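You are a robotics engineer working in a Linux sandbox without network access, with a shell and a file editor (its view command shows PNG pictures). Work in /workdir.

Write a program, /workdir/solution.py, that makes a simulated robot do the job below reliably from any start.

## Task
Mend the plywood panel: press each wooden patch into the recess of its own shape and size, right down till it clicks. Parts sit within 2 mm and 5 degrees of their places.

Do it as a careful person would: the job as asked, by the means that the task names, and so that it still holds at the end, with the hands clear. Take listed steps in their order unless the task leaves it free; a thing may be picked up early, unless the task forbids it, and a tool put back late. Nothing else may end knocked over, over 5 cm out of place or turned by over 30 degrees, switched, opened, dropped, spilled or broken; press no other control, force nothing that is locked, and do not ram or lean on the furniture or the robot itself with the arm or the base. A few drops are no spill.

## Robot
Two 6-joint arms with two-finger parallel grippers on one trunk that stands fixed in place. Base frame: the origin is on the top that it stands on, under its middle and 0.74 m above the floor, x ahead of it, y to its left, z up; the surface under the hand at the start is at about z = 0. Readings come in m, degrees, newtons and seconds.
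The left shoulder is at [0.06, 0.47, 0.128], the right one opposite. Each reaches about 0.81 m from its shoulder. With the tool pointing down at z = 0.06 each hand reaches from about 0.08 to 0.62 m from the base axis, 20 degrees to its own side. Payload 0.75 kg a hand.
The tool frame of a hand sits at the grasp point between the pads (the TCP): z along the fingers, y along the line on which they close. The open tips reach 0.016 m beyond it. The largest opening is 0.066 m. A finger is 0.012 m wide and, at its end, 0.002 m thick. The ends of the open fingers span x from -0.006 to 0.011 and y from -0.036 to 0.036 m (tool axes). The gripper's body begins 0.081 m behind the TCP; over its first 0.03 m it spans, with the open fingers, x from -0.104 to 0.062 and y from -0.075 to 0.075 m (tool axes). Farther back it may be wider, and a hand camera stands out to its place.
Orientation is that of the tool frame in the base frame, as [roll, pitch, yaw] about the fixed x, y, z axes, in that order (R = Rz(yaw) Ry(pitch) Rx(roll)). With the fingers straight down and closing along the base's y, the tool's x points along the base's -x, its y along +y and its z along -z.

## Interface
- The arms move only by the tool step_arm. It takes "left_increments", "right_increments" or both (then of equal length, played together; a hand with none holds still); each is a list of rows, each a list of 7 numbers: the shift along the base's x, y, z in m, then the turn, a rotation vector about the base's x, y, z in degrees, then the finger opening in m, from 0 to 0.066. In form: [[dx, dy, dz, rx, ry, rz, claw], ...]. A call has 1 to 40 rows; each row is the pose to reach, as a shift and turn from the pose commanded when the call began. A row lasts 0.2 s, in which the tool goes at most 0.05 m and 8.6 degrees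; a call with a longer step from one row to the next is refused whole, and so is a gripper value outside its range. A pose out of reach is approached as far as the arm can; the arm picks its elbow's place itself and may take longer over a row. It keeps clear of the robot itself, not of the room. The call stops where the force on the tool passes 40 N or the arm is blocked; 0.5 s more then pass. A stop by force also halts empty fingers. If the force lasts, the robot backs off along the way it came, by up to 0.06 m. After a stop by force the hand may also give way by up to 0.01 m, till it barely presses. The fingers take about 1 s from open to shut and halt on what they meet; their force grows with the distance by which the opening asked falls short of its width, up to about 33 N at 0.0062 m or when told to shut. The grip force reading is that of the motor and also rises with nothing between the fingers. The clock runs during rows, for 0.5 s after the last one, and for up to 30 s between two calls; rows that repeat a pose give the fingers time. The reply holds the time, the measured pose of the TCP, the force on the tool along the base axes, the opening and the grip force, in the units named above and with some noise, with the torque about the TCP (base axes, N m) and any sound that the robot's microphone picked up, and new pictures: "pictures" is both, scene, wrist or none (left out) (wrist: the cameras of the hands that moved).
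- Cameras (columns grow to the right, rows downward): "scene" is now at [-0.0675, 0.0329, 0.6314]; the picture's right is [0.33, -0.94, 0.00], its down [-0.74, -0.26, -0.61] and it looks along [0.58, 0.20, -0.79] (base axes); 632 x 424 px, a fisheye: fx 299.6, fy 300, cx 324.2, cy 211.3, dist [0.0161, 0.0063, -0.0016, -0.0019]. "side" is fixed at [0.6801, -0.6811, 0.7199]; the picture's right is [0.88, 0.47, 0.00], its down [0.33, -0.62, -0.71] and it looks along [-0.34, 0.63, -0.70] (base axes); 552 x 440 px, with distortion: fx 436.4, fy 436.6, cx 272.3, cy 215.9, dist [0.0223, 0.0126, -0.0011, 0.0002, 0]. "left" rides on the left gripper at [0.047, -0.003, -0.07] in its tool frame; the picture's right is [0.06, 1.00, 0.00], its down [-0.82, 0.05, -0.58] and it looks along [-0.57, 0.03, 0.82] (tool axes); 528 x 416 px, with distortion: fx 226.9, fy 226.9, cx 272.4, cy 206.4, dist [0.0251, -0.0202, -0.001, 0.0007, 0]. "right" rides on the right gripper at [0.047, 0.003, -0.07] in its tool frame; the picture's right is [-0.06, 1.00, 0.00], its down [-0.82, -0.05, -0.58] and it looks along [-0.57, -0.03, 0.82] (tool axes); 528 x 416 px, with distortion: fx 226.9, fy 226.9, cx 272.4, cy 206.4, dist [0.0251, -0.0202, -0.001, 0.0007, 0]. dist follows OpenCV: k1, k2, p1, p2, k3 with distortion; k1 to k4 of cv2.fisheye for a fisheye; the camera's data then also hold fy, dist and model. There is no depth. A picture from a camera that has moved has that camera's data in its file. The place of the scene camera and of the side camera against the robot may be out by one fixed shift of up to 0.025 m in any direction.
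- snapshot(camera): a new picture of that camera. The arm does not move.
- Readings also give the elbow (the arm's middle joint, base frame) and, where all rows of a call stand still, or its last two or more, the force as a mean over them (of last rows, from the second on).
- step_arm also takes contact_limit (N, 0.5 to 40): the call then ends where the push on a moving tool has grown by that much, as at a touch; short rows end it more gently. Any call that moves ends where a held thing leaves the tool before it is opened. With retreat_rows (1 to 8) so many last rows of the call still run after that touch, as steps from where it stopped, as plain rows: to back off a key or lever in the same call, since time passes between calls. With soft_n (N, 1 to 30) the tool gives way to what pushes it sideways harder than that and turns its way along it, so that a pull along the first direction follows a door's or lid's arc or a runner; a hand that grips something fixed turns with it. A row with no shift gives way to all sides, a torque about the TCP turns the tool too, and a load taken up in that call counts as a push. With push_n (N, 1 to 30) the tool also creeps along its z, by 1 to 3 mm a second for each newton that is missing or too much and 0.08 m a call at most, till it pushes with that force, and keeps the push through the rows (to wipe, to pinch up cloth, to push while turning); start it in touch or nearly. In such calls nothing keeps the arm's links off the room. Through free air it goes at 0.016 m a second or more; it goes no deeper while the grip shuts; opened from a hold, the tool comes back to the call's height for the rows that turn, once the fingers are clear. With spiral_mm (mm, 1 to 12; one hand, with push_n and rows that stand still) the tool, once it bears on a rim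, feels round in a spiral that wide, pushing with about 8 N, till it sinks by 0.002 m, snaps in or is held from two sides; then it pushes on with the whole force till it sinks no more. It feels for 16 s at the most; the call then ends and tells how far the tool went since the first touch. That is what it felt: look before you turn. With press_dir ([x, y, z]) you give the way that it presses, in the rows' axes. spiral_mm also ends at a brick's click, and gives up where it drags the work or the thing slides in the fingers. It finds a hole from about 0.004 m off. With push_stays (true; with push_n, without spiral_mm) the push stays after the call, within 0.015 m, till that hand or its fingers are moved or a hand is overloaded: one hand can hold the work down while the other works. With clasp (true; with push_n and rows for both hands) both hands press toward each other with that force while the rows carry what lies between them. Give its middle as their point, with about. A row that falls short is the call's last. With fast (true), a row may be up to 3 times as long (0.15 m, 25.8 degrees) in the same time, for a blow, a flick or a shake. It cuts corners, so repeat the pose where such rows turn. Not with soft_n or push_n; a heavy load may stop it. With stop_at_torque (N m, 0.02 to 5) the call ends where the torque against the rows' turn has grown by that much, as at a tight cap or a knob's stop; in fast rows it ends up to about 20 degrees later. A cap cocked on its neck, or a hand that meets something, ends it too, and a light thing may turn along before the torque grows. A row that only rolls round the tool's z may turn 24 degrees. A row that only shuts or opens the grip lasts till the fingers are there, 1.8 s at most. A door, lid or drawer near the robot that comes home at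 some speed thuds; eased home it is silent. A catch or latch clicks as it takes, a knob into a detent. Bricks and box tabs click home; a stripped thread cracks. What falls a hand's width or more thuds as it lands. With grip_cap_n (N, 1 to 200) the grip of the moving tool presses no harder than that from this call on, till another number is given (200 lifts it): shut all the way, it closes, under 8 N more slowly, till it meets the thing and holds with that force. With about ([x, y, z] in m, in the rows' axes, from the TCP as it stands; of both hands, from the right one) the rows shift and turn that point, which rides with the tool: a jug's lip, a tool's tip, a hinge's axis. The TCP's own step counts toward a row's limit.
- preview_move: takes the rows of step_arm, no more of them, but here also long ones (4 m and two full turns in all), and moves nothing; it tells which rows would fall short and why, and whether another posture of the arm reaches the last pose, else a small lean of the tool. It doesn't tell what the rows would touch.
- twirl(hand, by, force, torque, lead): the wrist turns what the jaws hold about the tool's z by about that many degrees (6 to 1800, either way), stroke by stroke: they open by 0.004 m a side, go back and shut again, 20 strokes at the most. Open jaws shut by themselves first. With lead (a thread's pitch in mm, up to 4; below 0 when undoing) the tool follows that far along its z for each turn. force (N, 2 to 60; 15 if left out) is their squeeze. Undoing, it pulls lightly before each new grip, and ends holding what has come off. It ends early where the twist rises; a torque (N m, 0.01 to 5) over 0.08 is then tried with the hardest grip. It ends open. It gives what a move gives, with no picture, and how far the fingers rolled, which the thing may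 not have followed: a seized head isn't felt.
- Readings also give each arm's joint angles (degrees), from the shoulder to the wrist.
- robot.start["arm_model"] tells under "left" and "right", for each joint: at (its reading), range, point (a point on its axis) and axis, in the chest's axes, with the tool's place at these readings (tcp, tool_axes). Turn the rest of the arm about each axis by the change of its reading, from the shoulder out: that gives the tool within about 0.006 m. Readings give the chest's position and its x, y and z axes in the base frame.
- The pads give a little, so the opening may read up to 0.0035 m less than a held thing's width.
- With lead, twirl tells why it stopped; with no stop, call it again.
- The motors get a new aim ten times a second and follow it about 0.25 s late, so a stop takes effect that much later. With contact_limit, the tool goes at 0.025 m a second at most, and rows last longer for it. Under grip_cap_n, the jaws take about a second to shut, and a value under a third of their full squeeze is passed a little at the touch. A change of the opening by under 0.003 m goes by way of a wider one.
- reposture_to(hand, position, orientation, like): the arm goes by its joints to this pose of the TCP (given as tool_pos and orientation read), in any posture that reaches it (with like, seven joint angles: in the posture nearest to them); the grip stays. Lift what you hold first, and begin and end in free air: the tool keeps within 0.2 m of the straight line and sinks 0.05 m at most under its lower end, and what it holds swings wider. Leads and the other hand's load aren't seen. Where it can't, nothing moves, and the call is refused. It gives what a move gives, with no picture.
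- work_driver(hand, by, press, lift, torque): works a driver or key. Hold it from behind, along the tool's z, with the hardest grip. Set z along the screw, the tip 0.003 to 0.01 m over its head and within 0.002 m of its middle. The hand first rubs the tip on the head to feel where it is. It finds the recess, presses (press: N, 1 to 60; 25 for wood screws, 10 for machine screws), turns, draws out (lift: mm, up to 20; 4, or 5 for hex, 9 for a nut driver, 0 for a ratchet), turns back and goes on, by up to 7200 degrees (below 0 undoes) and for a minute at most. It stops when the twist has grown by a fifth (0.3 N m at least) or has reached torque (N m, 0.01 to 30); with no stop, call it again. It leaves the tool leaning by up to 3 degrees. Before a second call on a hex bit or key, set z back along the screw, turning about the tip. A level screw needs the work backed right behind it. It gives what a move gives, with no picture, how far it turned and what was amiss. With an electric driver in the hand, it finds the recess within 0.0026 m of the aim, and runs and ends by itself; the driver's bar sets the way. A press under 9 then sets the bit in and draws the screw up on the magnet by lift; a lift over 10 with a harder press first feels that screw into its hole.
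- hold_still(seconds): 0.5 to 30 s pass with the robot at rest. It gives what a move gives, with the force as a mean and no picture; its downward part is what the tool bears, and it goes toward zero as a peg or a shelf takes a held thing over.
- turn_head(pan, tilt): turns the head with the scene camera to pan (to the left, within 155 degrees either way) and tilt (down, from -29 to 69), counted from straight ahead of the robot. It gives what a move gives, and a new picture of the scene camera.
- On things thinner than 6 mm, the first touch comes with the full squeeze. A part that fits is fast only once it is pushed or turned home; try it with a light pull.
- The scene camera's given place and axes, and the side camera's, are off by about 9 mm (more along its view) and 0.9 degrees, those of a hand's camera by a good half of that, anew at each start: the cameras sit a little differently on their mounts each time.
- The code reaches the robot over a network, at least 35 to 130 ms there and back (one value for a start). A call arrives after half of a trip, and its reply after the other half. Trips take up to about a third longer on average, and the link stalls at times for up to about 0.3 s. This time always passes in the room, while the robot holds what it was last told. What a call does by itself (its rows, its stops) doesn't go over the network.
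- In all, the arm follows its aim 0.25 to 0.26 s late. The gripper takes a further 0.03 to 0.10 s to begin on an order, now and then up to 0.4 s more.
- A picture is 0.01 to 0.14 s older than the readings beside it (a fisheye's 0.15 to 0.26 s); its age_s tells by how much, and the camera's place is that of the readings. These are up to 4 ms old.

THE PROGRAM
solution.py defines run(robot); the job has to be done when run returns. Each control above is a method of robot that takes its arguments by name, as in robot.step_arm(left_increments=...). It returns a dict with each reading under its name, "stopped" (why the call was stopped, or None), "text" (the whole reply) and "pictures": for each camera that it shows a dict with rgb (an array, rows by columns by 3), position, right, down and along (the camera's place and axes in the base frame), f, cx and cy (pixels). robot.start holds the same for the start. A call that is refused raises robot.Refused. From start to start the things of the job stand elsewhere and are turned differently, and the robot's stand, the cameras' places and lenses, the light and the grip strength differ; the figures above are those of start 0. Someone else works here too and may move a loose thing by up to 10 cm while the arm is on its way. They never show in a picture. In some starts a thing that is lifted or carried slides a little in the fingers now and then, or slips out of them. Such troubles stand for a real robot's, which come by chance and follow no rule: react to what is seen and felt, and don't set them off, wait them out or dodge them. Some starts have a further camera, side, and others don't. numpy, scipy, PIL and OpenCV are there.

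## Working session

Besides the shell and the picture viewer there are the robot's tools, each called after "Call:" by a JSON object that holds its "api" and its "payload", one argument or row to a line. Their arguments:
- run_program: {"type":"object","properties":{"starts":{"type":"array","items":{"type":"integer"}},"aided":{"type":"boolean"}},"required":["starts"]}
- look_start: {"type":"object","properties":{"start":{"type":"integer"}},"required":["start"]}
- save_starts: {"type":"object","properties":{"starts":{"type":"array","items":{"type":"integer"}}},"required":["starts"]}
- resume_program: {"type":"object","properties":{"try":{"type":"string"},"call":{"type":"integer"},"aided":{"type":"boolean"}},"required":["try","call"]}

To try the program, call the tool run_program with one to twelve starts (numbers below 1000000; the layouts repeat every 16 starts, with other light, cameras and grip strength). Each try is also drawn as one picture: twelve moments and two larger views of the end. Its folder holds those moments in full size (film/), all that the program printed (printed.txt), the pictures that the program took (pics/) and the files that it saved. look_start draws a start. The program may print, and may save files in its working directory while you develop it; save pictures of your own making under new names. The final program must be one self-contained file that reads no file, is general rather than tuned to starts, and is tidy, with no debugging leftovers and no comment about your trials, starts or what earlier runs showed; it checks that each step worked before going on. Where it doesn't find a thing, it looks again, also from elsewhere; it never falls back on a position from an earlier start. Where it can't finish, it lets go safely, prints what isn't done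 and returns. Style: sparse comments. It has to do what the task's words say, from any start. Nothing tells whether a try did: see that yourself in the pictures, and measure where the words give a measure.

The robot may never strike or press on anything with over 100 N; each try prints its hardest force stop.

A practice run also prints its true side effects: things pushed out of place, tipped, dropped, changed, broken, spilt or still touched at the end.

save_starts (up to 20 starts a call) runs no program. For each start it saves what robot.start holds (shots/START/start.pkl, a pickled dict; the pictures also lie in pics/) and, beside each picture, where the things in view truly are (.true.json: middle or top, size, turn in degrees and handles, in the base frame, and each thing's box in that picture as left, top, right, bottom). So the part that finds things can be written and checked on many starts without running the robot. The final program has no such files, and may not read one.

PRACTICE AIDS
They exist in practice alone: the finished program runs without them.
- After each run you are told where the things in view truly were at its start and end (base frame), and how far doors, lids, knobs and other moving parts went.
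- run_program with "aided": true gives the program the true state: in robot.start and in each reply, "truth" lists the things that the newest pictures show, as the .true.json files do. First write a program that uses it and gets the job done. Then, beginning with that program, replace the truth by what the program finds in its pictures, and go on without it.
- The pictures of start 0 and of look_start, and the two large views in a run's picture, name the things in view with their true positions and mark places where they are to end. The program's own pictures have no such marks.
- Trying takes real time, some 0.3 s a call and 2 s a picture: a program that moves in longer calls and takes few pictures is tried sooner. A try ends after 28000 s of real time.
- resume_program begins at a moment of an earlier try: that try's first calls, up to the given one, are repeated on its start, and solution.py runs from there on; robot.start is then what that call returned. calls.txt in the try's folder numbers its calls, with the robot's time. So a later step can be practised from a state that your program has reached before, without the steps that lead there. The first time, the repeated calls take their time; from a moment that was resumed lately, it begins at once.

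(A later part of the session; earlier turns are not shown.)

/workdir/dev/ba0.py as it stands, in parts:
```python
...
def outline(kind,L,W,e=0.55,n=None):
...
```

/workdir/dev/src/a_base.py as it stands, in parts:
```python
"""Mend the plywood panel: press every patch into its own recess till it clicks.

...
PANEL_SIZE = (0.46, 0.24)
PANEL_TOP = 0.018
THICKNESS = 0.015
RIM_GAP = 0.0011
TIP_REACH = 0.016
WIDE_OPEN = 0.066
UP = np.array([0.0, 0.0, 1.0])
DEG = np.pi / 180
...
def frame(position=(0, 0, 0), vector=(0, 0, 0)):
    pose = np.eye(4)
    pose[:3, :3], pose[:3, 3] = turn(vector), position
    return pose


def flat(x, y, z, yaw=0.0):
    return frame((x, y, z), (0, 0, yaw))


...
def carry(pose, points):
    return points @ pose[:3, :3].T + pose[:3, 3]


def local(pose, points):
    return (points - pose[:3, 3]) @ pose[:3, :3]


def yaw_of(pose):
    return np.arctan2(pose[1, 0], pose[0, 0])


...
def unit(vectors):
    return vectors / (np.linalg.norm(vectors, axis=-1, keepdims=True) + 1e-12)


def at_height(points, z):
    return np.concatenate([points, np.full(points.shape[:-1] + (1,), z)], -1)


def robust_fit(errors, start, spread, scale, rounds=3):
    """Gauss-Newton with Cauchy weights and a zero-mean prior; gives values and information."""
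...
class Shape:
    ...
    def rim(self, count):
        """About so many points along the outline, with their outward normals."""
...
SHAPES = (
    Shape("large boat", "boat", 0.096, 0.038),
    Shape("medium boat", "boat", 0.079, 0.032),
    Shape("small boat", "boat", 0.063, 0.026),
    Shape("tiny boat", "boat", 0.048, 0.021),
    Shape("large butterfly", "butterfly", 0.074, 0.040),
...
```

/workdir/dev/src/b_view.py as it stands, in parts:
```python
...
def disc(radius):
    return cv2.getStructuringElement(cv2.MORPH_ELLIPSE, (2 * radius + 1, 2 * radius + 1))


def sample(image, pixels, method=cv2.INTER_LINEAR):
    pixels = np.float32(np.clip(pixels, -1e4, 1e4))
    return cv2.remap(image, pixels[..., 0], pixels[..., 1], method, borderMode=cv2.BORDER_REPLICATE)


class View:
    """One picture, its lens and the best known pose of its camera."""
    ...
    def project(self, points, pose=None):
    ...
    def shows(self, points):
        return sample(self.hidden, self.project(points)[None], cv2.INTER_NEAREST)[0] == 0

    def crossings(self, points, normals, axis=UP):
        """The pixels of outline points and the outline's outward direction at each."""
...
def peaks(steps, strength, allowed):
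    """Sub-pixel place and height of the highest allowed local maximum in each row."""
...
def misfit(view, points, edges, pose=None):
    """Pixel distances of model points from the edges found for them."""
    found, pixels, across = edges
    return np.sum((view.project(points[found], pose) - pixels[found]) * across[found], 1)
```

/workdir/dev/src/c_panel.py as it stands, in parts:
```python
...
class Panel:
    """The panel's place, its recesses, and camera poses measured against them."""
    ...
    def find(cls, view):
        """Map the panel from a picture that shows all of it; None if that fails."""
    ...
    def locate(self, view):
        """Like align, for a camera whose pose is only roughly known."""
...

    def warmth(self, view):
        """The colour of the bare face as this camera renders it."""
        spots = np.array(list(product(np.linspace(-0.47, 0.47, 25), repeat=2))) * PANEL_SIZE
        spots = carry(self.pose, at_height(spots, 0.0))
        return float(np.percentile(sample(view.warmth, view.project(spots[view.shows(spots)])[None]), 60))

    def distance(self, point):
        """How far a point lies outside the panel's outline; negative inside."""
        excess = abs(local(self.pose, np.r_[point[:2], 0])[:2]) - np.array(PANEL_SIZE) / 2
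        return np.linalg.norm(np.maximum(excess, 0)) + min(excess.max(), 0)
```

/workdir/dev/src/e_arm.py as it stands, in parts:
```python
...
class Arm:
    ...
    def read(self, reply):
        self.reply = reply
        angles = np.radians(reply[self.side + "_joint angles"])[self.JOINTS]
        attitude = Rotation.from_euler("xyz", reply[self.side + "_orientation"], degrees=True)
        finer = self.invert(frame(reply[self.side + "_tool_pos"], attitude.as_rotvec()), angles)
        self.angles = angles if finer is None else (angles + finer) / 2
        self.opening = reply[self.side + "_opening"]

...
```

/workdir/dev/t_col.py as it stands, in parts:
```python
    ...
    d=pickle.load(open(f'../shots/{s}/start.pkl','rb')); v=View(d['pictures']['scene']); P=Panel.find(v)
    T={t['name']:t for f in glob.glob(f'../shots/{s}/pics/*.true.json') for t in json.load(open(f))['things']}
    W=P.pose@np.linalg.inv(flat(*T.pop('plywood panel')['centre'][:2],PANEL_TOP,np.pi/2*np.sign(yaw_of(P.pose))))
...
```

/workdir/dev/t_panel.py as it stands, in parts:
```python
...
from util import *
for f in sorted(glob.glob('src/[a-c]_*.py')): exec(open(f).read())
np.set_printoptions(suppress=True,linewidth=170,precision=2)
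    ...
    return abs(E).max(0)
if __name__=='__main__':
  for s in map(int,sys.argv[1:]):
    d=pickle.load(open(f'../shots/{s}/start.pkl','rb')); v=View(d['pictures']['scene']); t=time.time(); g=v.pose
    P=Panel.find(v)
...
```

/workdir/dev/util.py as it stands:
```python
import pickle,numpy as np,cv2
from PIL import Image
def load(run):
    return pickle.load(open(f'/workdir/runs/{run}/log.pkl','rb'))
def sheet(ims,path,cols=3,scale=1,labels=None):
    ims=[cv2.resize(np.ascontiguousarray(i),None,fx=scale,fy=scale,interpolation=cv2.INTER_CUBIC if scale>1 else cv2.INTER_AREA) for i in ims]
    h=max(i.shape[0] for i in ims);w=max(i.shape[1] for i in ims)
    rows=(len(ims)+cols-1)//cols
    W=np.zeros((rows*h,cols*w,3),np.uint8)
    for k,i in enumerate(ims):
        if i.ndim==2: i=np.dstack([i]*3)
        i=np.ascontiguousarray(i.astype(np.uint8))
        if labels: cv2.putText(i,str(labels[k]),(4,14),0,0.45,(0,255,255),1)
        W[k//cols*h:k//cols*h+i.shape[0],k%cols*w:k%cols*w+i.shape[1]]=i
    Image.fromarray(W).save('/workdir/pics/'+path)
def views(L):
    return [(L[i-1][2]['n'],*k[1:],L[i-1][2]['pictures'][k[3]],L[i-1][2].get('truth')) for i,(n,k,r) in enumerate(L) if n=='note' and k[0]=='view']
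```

View /workdir/pics/a1.png

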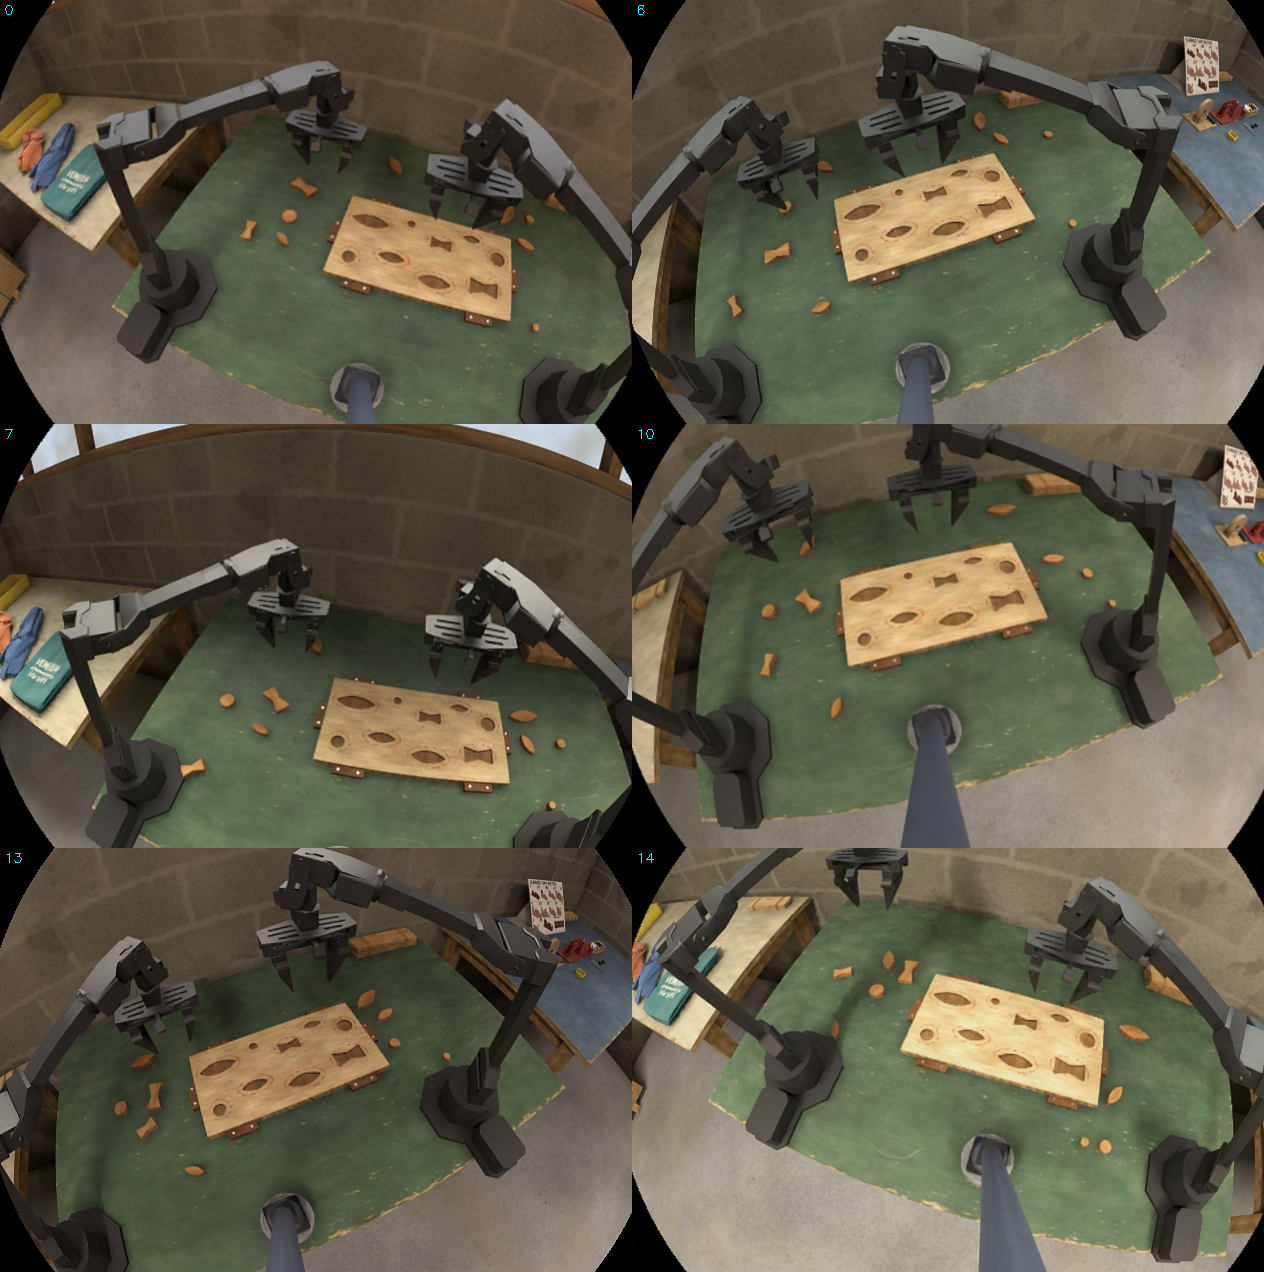

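View /workdir/pics/a2.png

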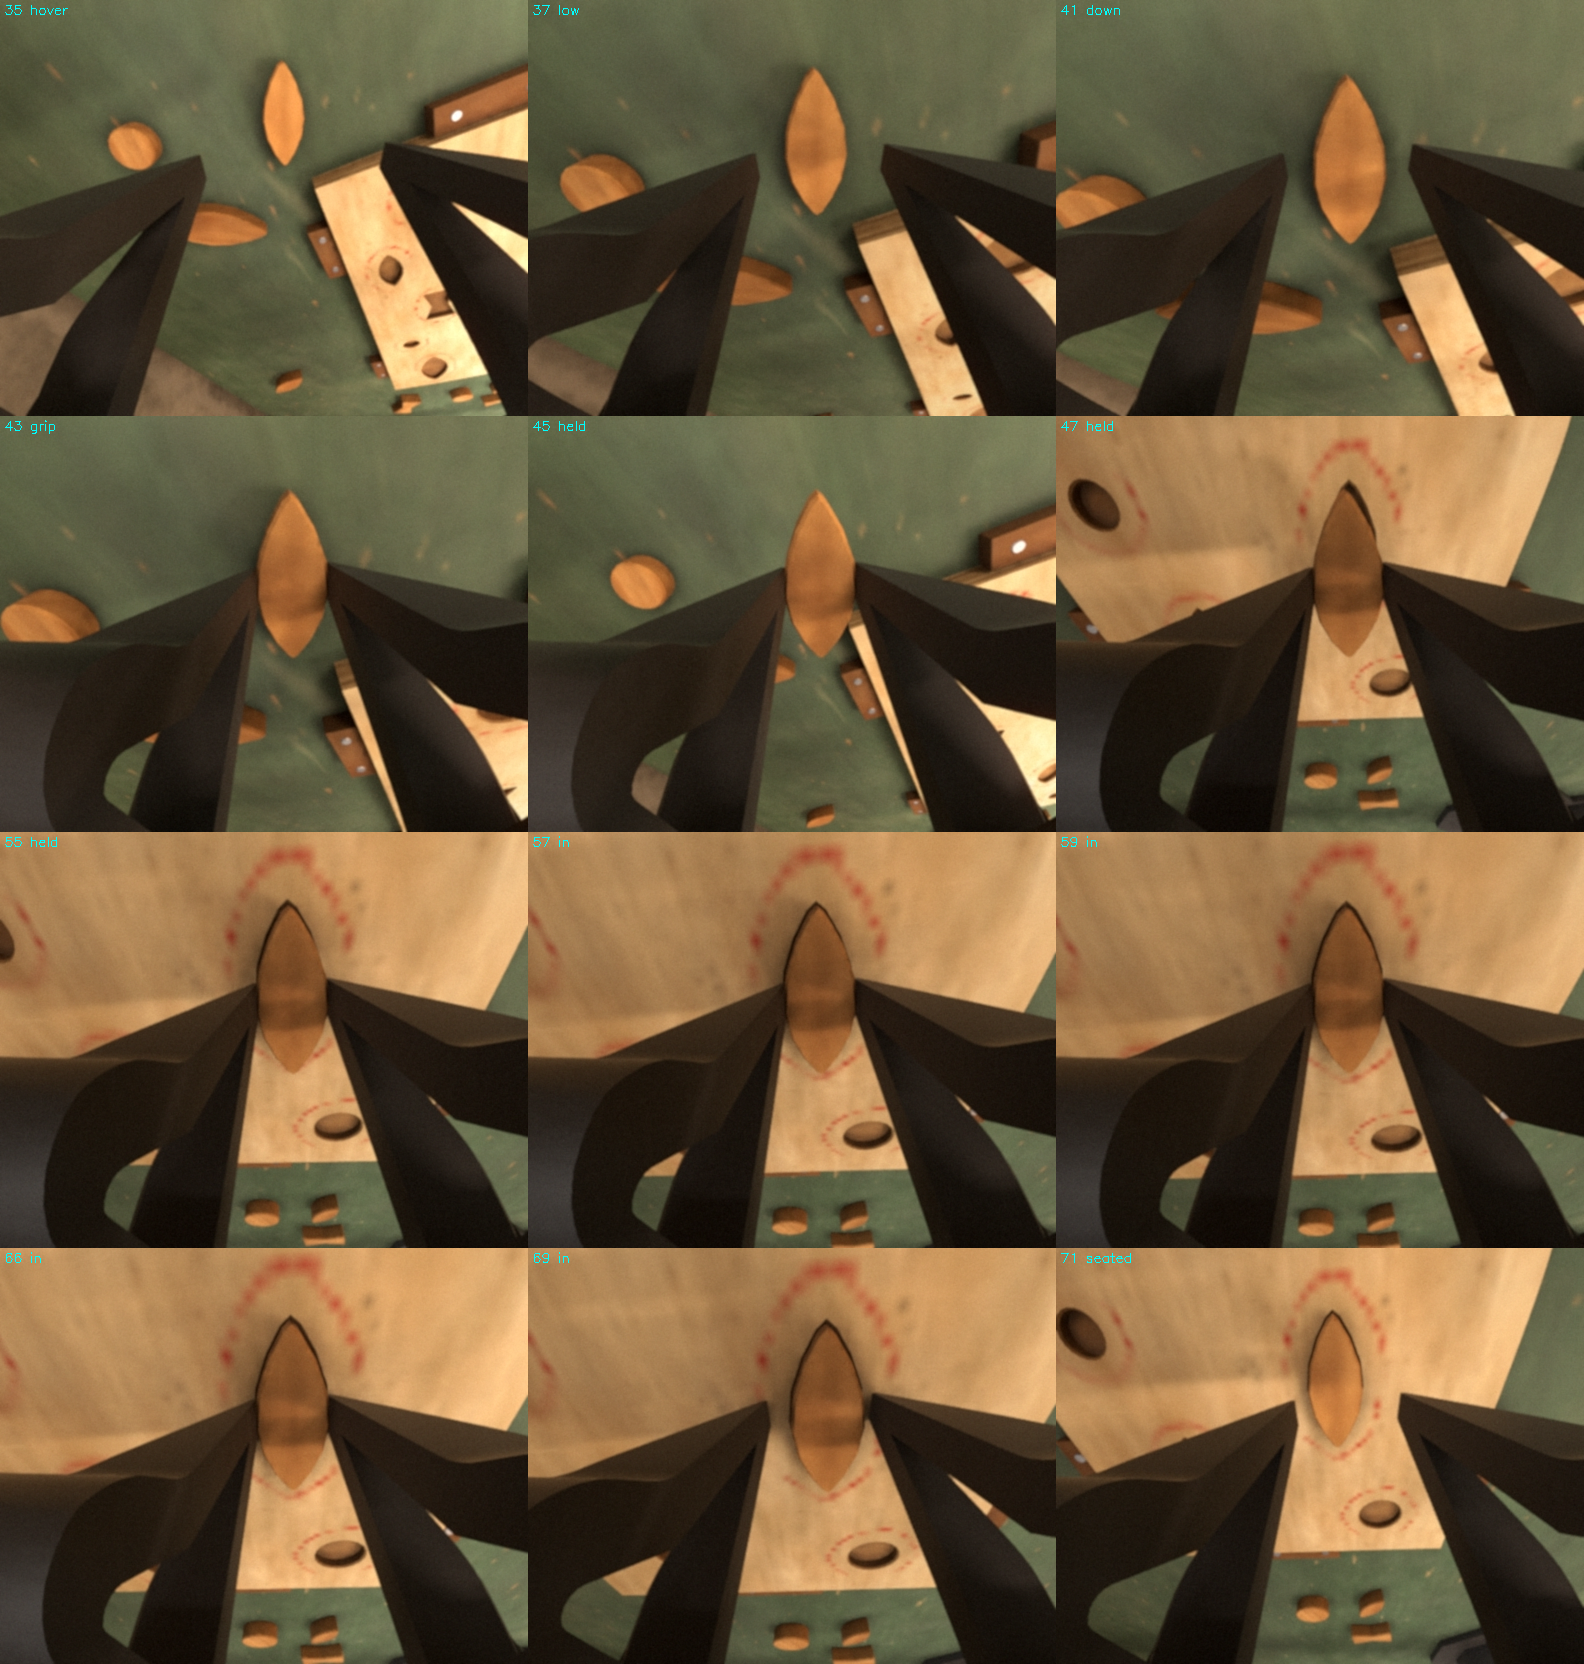

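```bash
cd /workdir/dev; cat > src/d_patch.py <<'E'
# ---------------------------------------------------------------- the patches

@dataclass
class Sighting:
    """Where a patch's middle was seen, and the share of its outline that bears this out."""
    shape: Shape
    pose: np.ndarray
    support: float

    @property
    def spot(self):
        return self.pose[:2, 3]


LYING = (0.004, 0.004, 0.0007, 0.3 * DEG, 0.3 * DEG, 10 * DEG)
TILTED = (0.005, 0.005, 0.005, 10 * DEG, 10 * DEG, 10 * DEG)


def silhouette(view, shape, pose):
    """The patch's outline as the camera sees it, in the patch's own axes."""
    points, normals = shape.rim(64)
    facing = np.sum((local(pose, view.pose[:3, 3]) - points) * normals, 1, keepdims=True) > 0
    return points + UP * np.where(facing, CHAMFER - THICKNESS / 2, THICKNESS / 2), normals


def patch_edges(view, shape, pose, points, normals, span):
    """Where the colour leaves the shades of the patch's own face, on lines across its outline."""
    face = carry(pose, 0.5 * shape.rim(64)[0] + UP * THICKNESS / 2)
    shown = view.shows(face)
    colour = np.median(sample(view.rgb, view.project(face[shown] if shown.any() else face)[None])[0], 0)
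    pixels, across = view.crossings(carry(pose, points), normals @ pose[:3, :3].T, pose[:3, 2])
    steps = np.arange(-span - 2.5, span + 2.6, 0.5)
    lines = pixels[:, None] + across[:, None] * steps[:, None]
    rgb = sample(view.rgb, lines, cv2.INTER_CUBIC) / (np.linalg.norm(colour) + 1)
    shade = np.clip(rgb @ unit(colour), 0.4, 1.25)
    foreign = np.linalg.norm(rgb - shade[..., None] * unit(colour), axis=2)
    allowed = foreign[:, :-8] < 0.7 * foreign[:, 8:]
    place, height = peaks(steps[4:-4], foreign[:, 5:-3] - foreign[:, 3:-5], allowed)
    return (height > 0.012) & view.shows(carry(pose, points)), pixels + across * place[:, None], across


def trace(view, shape, pose, freedom, slack=0.003):
    """Fit a patch to the picture, from a pose that may be out by slack."""
    change = np.zeros(6)
    reach = slack * view.focal[0] / np.linalg.norm(pose[:3, 3] - view.pose[:3, 3])
    for span in np.geomspace(max(reach, 2.5), 2, 4).round():
        now = pose @ frame(change[:3], change[3:])
        points, normals = silhouette(view, shape, now)
        edges = patch_edges(view, shape, now, points, normals, span)

        def errors(values):
            return misfit(view, carry(pose @ frame(values[:3], values[3:]), points), edges)

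        change = robust_fit(errors, change, freedom, span / 2, 2)[0]
    agreement = np.sum(np.exp(-0.5 * (errors(change) / (0.4 + 0.1 * reach * 0.003 / slack)) ** 2))
    pose = pose @ frame(change[:3], change[3:])
    return Sighting(shape, pose, agreement / np.where(view.shows(carry(pose, points)), 1, 0.4).sum())


CELL = 0.002


@lru_cache(maxsize=None)
def stencils(shape):
    """For a range of turns: the patch's footprint, with a negative border round it."""
    half, made = int(shape.length / 2 / CELL) + 6, []
    for yaw in [0] if shape.kind == "round" else np.arange(0, 180, 10) * DEG:
        corners = carry(flat(0, 0, 0, yaw), at_height(shape.corners(), 0.0))[:, :2] / CELL
        fine = np.zeros((8 * half + 4,) * 2, np.float32)
        cv2.fillPoly(fine, [np.int32(np.round(4 * (corners + half) + 1.5))], 1)
        inside = cv2.resize(fine, None, fx=0.25, fy=0.25, interpolation=cv2.INTER_AREA)
        border = cv2.dilate(inside, disc(2)) - inside
        made.append((yaw, 0.65 * inside / inside.sum() - 0.35 * border / border.sum()))
    return made


def wood_map(view, panel, grid):
    """From -1 to 1, how much warmer than its ground each place looks, and that ground's height."""
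    on_panel = panel.distance(grid) < 0
    ground = np.where(on_panel, PANEL_TOP, 0.0)
    pixels = [view.project(np.dstack([grid, ground + z])) for z in (CHAMFER, THICKNESS)]
    warmth = np.minimum(*[np.where(sample(view.hidden, p, cv2.INTER_NEAREST), 9, sample(view.warmth, p))
                          for p in pixels])
    window = np.ones((27, 27), np.uint8)
    excess = warmth - cv2.morphologyEx(cv2.medianBlur(warmth, 5), cv2.MORPH_OPEN, window)
    evidence = np.clip(2 * excess / np.where(on_panel, 0.14, 0.3) - 2, -1, 1)
    return np.float32(evidence * (warmth < 9)), ground


def find_patches(view, panel, shapes, middle=TABLE_MIDDLE, extent=TABLE_EXTENT):
    """The best sighting of each of these shapes within extent of a place on the table."""
    low, high = np.subtract(middle, extent), np.add(middle, extent)
    grid = np.stack(np.meshgrid(np.arange(low[0], high[0], CELL), np.arange(low[1], high[1], CELL)), -1)
    evidence, ground = wood_map(view, panel, grid)
    blobs = cv2.connectedComponentsWithStats(cv2.morphologyEx(np.uint8(evidence > 0), cv2.MORPH_OPEN, disc(2)))[2]
    sightings = []
    for (left, top, width, height, _), shape in product(blobs[1:], shapes):
        window = np.s_[max(top - 8, 0):top + height + 8, max(left - 8, 0):left + width + 8]
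        yaws, kernels = zip(*stencils(shape))
        match = np.array([cv2.filter2D(evidence[window], -1, kernel, borderType=cv2.BORDER_REPLICATE)
                          for kernel in kernels])
        best, row, column = np.unravel_index(match.argmax(), match.shape)
        if match.max() > 0.45:
            pose = flat(*grid[window][row, column], ground[window][row, column] + THICKNESS / 2, yaws[best])
            sightings.append(trace(view, shape, pose, LYING))
            sightings[-1].match = match.max()
    found = {}
    for sighting in sorted(sightings, key=lambda entry: -entry.support):
        apart = all(np.linalg.norm(sighting.spot - other.spot) > (sighting.shape.width + other.shape.width) / 2.5
                    for other in found.values())
        if sighting.support > 0.4 and apart:
            found.setdefault(sighting.shape, sighting)
    find_patches.all = sightings
    return found


E
python3 - <<'E'
import re
p='/workdir/dev/src/a_base.py'; s=open(p).read()
s=s.replace("RIM_GAP = 0.0011\n","CHAMFER = 0.001\nRIM_GAP = 0.0011\nTABLE_MIDDLE, TABLE_EXTENT = (0.37, 0.0), (0.42, 0.64)\n"); open(p,'w').write(s)
p='/workdir/dev/src/c_panel.py'; s=open(p).read()
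i=s.index("    def warmth(self, view):")
s=s[:i]+'''    def distance(self, spots):
        """How far these places lie outside the panel's outline; negative inside."""
        excess = abs(local(self.pose, at_height(spots, 0.0))[..., :2]) - np.array(PANEL_SIZE) / 2
        return np.linalg.norm(np.maximum(excess, 0), axis=-1) + np.minimum(excess.max(-1), 0)


'''
open(p,'w').write(s)
E
cat > t_patch.py <<'E'
from t_panel import *
def truth(s):
    T={}
    for f in glob.glob(f'../shots/{s}/pics/*.true.json'):
        for t in json.load(open(f))['things']: T[t['name']]=t
    return T
def draw(v,F,rgb):
    im=cv2.resize(np.ascontiguousarray(rgb),None,fx=2,fy=2,interpolation=cv2.INTER_CUBIC)
    for f in F:
        p=v.project(carry(f.pose,silhouette(v,f.shape,f.pose)[0]))
        for q in p[::2]: cv2.circle(im,tuple(np.int32(np.round(q*2+.5))),0,(0,255,255),-1)
        cv2.putText(im,f'{f.shape.name} {f.support:.2f}',tuple(np.int32(p.max(0)*2)),0,.4,(255,255,255),1)
    return im
if __name__=='__main__':
  ims=[]
  for s in map(int,sys.argv[1:]):
    d=pickle.load(open(f'../shots/{s}/start.pkl','rb')); v=View(d['pictures']['scene']); P=Panel.find(v); T=truth(s)
    W=P.pose@np.linalg.inv(flat(*T['plywood panel']['centre'][:2],PANEL_TOP,np.pi/2*np.sign(yaw_of(P.pose))))
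    for c in ('scene','left','right'):
        if c!='scene': v=View(d['pictures'][c]); P.locate(v)
        t=time.time(); F=find_patches(v,P,SHAPES); o=f'{s} {c[0]} {time.time()-t:.1f}s'
        for sh in SHAPES:
            if sh not in F: o+=' |      -      '; continue
            tt=T.get(sh.name+' patch'); f=F[sh]
            e=np.linalg.norm(carry(W,np.array(tt['centre']))[:2]-f.spot)*1e3 if tt else -1
            o+=f' |{"!" if e>10 else " "}{e:4.1f} {f.support*100:3.0f} {f.match*100:3.0f}'
        print(o)
        if c=='scene': ims.append(draw(v,F.values(),d['pictures'][c]['rgb']))
  sheet(ims[:4],'a1.png',2,0.8)
E
python3 t_patch.py $(seq 0 15)
```

```text
Traceback (most recent call last):
  File "/workdir/dev/t_patch.py", line 21, in <module>
    t=time.time(); F=find_patches(v,P,SHAPES); o=f'{s} {c[0]} {time.time()-t:.1f}s'
                     ^^^^^^^^^^^^
NameError: name 'find_patches' is not defined
```

```bash
cd /workdir/dev; sed -i "s#src/\[a-c\]_#src/[a-e]_#" t_panel.py; python3 t_patch.py $(seq 0 15)
```

```text
0 s 1.3s |      -       |!245.9  76  58 |  2.7  57  65 |  1.4  80  76 |  0.5  64  71 |  0.7  59  72 |  1.8  56  75 |!335.5  50  55 |  0.6  67  67
0 l 0.7s |!428.0  59  69 |      -       |!461.8  53  60 |!264.5  44  61 |  0.6  60  68 |      -       |  1.0  63  87 |!445.1  42  54 |!761.9  41  49
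0 r 0.9s |      -       |!397.9  74  83 |!404.2  75  67 |      -       |      -       |!603.7  45  68 |      -       |      -       |!307.7  54  62
1 s 1.7s |  3.1  67  72 |!450.1  70  62 |!809.4  57  62 |  0.5  85  77 |!503.6  87  63 |!810.0  43  53 |  0.9  71  73 |  1.7  69  73 |  1.5  65  70
1 l 0.9s |!510.0  73  76 |  2.7  65  77 |!460.8  78  80 |      -       |  0.8  45  83 |  0.4  64  80 |      -       |!705.7  45  54 |      -      
1 r 0.6s |!499.7  57  75 |      -       |  1.6  73  85 |!532.8  67  68 |      -       |!485.8  84  80 |!628.9  52  68 |      -       |!462.9  44  56
2 s 1.5s |  2.5  65  75 |!273.6  75  62 |  2.3  83  73 |  0.5  78  76 |!502.1  73  63 |  1.2  88  72 |  0.5  71  78 |  0.4  89  70 |  0.8  69  66
2 l 0.7s |!541.6  71  75 |  1.1  81  74 |      -       |      -       |  0.1  73  75 |!525.5  42  54 |  0.4  71  79 |      -       |      -      
2 r 1.0s |!530.4  60  59 |!483.7  52  88 |!466.0  64  76 |      -       |!500.1  49  79 |!528.6  78  70 |!651.7  56  71 |      -       |  0.2  69  79
3 s 1.6s |  3.4  77  73 |!238.5  75  57 |  1.4  67  76 |  0.5  85  76 |!493.0  67  58 |  2.2  45  75 |  0.1  75  78 |  0.9  80  70 |!308.3  60  49
3 l 0.9s |!599.6  51  64 |  0.9  77  82 |!383.8  74  81 |      -       |  0.2  47  76 |!582.4  51  49 |  0.6  72  87 |!649.6  47  61 |      -      
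3 r 0.8s |      -       |!452.3  46  86 |!376.1  88  75 |!676.6  57  67 |!489.8  46  75 |!583.7  61  58 |      -       |      -       |      -      
4 s 1.6s |!598.4  67  69 |!376.2  73  58 |!190.4  46  57 |  2.9  73  78 |!467.3  74  55 |!420.7  44  49 |      -       |!824.5  52  66 |!262.0  64  53
4 l 1.2s |!518.4  66  80 |  0.9  59  80 |!401.4  60  82 |!226.3  43  62 |  1.4  47  75 |      -       |      -       |!595.4  77  88 |!612.7  50  57
4 r 0.7s |!505.9  56  72 |      -       |!390.2  51  47 |!453.0  55  53 |      -       |!472.7  89  77 |!583.1  53  64 |      -       |      -      
5 s 1.6s |  3.4  65  55 |!280.2  74  63 |  1.4  55  76 |!213.4  74  59 |  0.9  66  75 |  0.7  53  73 |  0.8  68  78 |  0.3  85  73 |  0.5  83  64
5 l 0.7s |!457.3  50  64 |!489.9  53  69 |!381.0  72  73 |      -       |  0.9  55  79 |      -       |  0.5  74  87 |!582.9  74  51 |      -      
5 r 0.7s |      -       |!290.2  51  63 |  1.6  64  88 |!218.2  41  73 |!495.1  52  76 |!459.1  51  62 |!619.7  54  65 |      -       |      -      
6 s 1.3s |  3.4  79  72 |!241.1  76  59 |  3.7  67  69 |  0.9  83  81 |!560.1  69  49 |!183.4  44  57 |  2.1  65  61 |!1009.2  57  63 |!329.9  84  50
6 l 0.9s |!478.5  56  63 |  3.1  69  84 |!365.0  44  61 |!239.7  50  68 |  0.7  67  82 |      -       |      -       |!661.4  76  84 |!689.0  55  57
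6 r 1.0s |      -       |!437.4  90  84 |!427.7  79  82 |      -       |      -       |!698.7  48  61 |      -       |!654.0  49  70 |!339.8  52  64
7 s 1.2s |  3.3  75  74 |!456.6  58  46 |  2.1  65  75 |  1.0  93  77 |  1.1  62  76 |      -       |  1.0  68  79 |  2.3  69  70 |!192.6  49  53
7 l 0.6s |!481.6  62  77 |  1.5  68  81 |      -       |!152.0  42  63 |  1.1  48  80 |      -       |      -       |      -       |      -      
7 r 0.8s |!467.2  54  58 |!454.3  52  77 |!392.1  88  84 |!682.2  43  65 |!511.9  58  76 |!574.6  66  53 |      -       |      -       |!262.3  41  49
8 s 1.3s |  1.1  77  78 |  1.8  66  70 |  0.9  54  74 |  1.6  75  79 |  0.6  65  72 |  1.6  59  73 |  0.6  67  77 |  0.7  54  69 |  0.9  70  71
8 l 0.4s |!533.5  84  83 |      -       |      -       |      -       |      -       |      -       |  1.2  73  85 |      -       |      -      
8 r 0.6s |!521.0  57  65 |      -       |      -       |      -       |      -       |!485.3  89  77 |!526.4  55  69 |      -       |      -      
9 s 1.5s |  0.9  46  68 |!488.8  78  64 |!679.0  63  59 |  0.6  81  78 |!478.5  76  58 |  0.9  61  76 |!684.9  62  46 |  0.7  60  71 |!301.0  67  51
9 l 0.7s |!403.3  65  78 |  0.7  59  75 |      -       |!248.6  45  73 |  0.8  41  82 |  0.6  53  84 |  0.8  81  87 |      -       |!709.2  44  56
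9 r 0.6s |!391.4  54  78 |      -       |  1.7  66  81 |!479.5  85  73 |      -       |!447.6  57  87 |!682.1  52  69 |      -       |!378.2  45  55
10 s 1.7s |  2.3  62  68 |!301.2  75  66 |  4.2  69  70 |  0.7  77  81 |!495.0  78  52 |  1.6  56  71 |  2.1  57  73 |  0.7  60  74 |  1.6  64  51
10 l 0.9s |!475.3  65  77 |  2.6  57  74 |!425.3  60  46 |!321.8  40  60 |  1.5  55  78 |  1.7  66  80 |  2.2  62  83 |      -       |!865.2  58  56
10 r 0.6s |!466.6  65  74 |      -       |      -       |!474.9  52  50 |      -       |!480.3  94  76 |!627.3  50  56 |      -       |!519.9  48  53
11 s 1.5s |  6.5  62  68 |!223.5  69  69 |  3.6  69  73 |  1.8  85  75 |!499.0  75  58 |  0.9  56  68 |!608.3  66  52 |  1.6  62  73 |!291.4  64  55
11 l 0.9s |      -       |!223.9  49  73 |!449.0  89  80 |  1.4  77  83 |  1.5  49  74 |!500.2  57  52 |      -       |!670.8  57  64 |!472.7  42  57
11 r 0.4s |!431.5  60  75 |      -       |      -       |!467.2  49  59 |      -       |!502.4  90  75 |!602.5  51  63 |      -       |!368.7  44  54
12 s 1.3s |  1.3  70  77 |!163.0  75  62 |!285.9  60  72 |!179.6  78  51 |!414.1  70  50 |  0.6  54  68 |  1.0  69  77 |  0.6  69  72 |!385.1  60  50
12 l 1.0s |!464.4  52  80 |  1.1  65  81 |!402.0  52  62 |!211.1  44  47 |  1.6  59  80 |  1.2  75  81 |  1.3  80  85 |      -       |!713.2  48  58
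12 r 0.7s |!449.7  44  62 |!384.0  72  87 |  0.1  74  84 |!186.8  51  69 |!411.3  63  82 |!488.1  49  54 |!534.3  53  65 |      -       |      -      
13 s 1.3s |  2.3  57  70 |!702.8  73  65 |!709.1  57  63 |!239.8  79  56 |  1.2  50  73 |  1.6  51  72 |  1.4  43  76 |  1.2  54  77 |!396.5  60  51
13 l 0.8s |      -       |!239.5  52  79 |!415.7  68  79 |      -       |  1.3  56  59 |  0.8  71  81 |  0.6  69  77 |!469.7  43  61 |!617.7  44  58
13 r 1.1s |!459.3  51  63 |!467.0  55  89 |!408.2  91  75 |!633.3  44  65 |!502.7  52  78 |!413.4  59  61 |!632.8  55  62 |  0.9  51  86 |!505.4  55  55
14 s 1.7s |  0.7  55  74 |  2.4  77  72 |  2.4  65  74 |  1.5  82  67 |!488.7  73  71 |      -       |  3.2  54  72 |!796.6  65  60 |!317.0  64  57
14 l 1.1s |!495.7  49  85 |  3.3  79  74 |      -       |!334.0  51  70 |  2.3  50  61 |!512.5  45  52 |      -       |      -       |!625.0  49  55
14 r 0.9s |!480.9  54  65 |!458.4  60  90 |!360.3  63  78 |      -       |!483.7  62  80 |!524.4  62  68 |!544.4  52  61 |!469.5  46  47 |      -      
15 s 1.7s |  4.2  75  74 |!249.6  77  70 |  2.2  69  70 |  0.7  91  78 |  0.8  58  74 |!597.3  68  59 |  0.9  64  76 |  0.9  82  66 |  1.3  68  59
15 l 0.8s |!499.3  44  69 |  2.2  73  81 |!408.3  83  76 |      -       |  0.5  46  81 |      -       |  0.5  75  80 |      -       |!270.2  40  64
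15 r 0.9s |!491.2  57  66 |      -       |!401.2  79  75 |!580.2  43  65 |!489.7  60  71 |!512.3  77  68 |  0.1  67  46 |  0.3  71  74 |  1.0  70  77
```

```bash
cd /workdir/dev; cat > t_edge.py <<'E'
from t_patch import *
def zoom(v,rgb,f,k=None,span=2):
    pts,nr=silhouette(v,f.shape,f.pose); p=v.project(carry(f.pose,pts)); c=(p.max(0)+p.min(0))/2; h=int(np.ptp(p,axis=0).max()/2*1.25)+4; k=300/(2*h)
    M=np.array([[k,0,150-k*c[0]],[0,k,150-k*c[1]]]); im=cv2.warpAffine(rgb,M,(300,300),flags=cv2.INTER_CUBIC)
    ok,e,_=patch_edges(v,f.shape,f.pose,pts,nr,span)
    for q in p: cv2.circle(im,tuple(np.int32(np.round(M@np.r_[q,1]))),1,(0,255,255),-1)
    for q in e[ok]: cv2.circle(im,tuple(np.int32(np.round(M@np.r_[q,1]))),1,(255,0,255),-1)
    return im
if __name__=='__main__':
  ims=[];lab=[]
  for s in map(int,sys.argv[1:]):
    d=pickle.load(open(f'../shots/{s}/start.pkl','rb')); v=View(d['pictures']['scene']); P=Panel.find(v); T=truth(s)
    W=P.pose@np.linalg.inv(flat(*T['plywood panel']['centre'][:2],PANEL_TOP,np.pi/2*np.sign(yaw_of(P.pose))))
    for c in ('scene','left','right'):
        if c!='scene': v=View(d['pictures'][c]); P.locate(v)
        for sh in SHAPES:
            tt=T.get(sh.name+' patch')
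            if not tt: continue
            pose=W@flat(*tt['centre'][:2],.0075,tt['yaw']*DEG)
            if not v.shows(pose[None,:3,3])[0]: continue
            f=trace(v,sh,pose,LYING,.006); ims.append(zoom(v,d['pictures'][c]['rgb'],f)); lab.append(f'{s} {c} {sh.name} {f.support:.2f}')
  sheet(ims[:20],'a1.png',5,1,lab)
E
python3 t_edge.py 10 13
```

```text
(no output)
```

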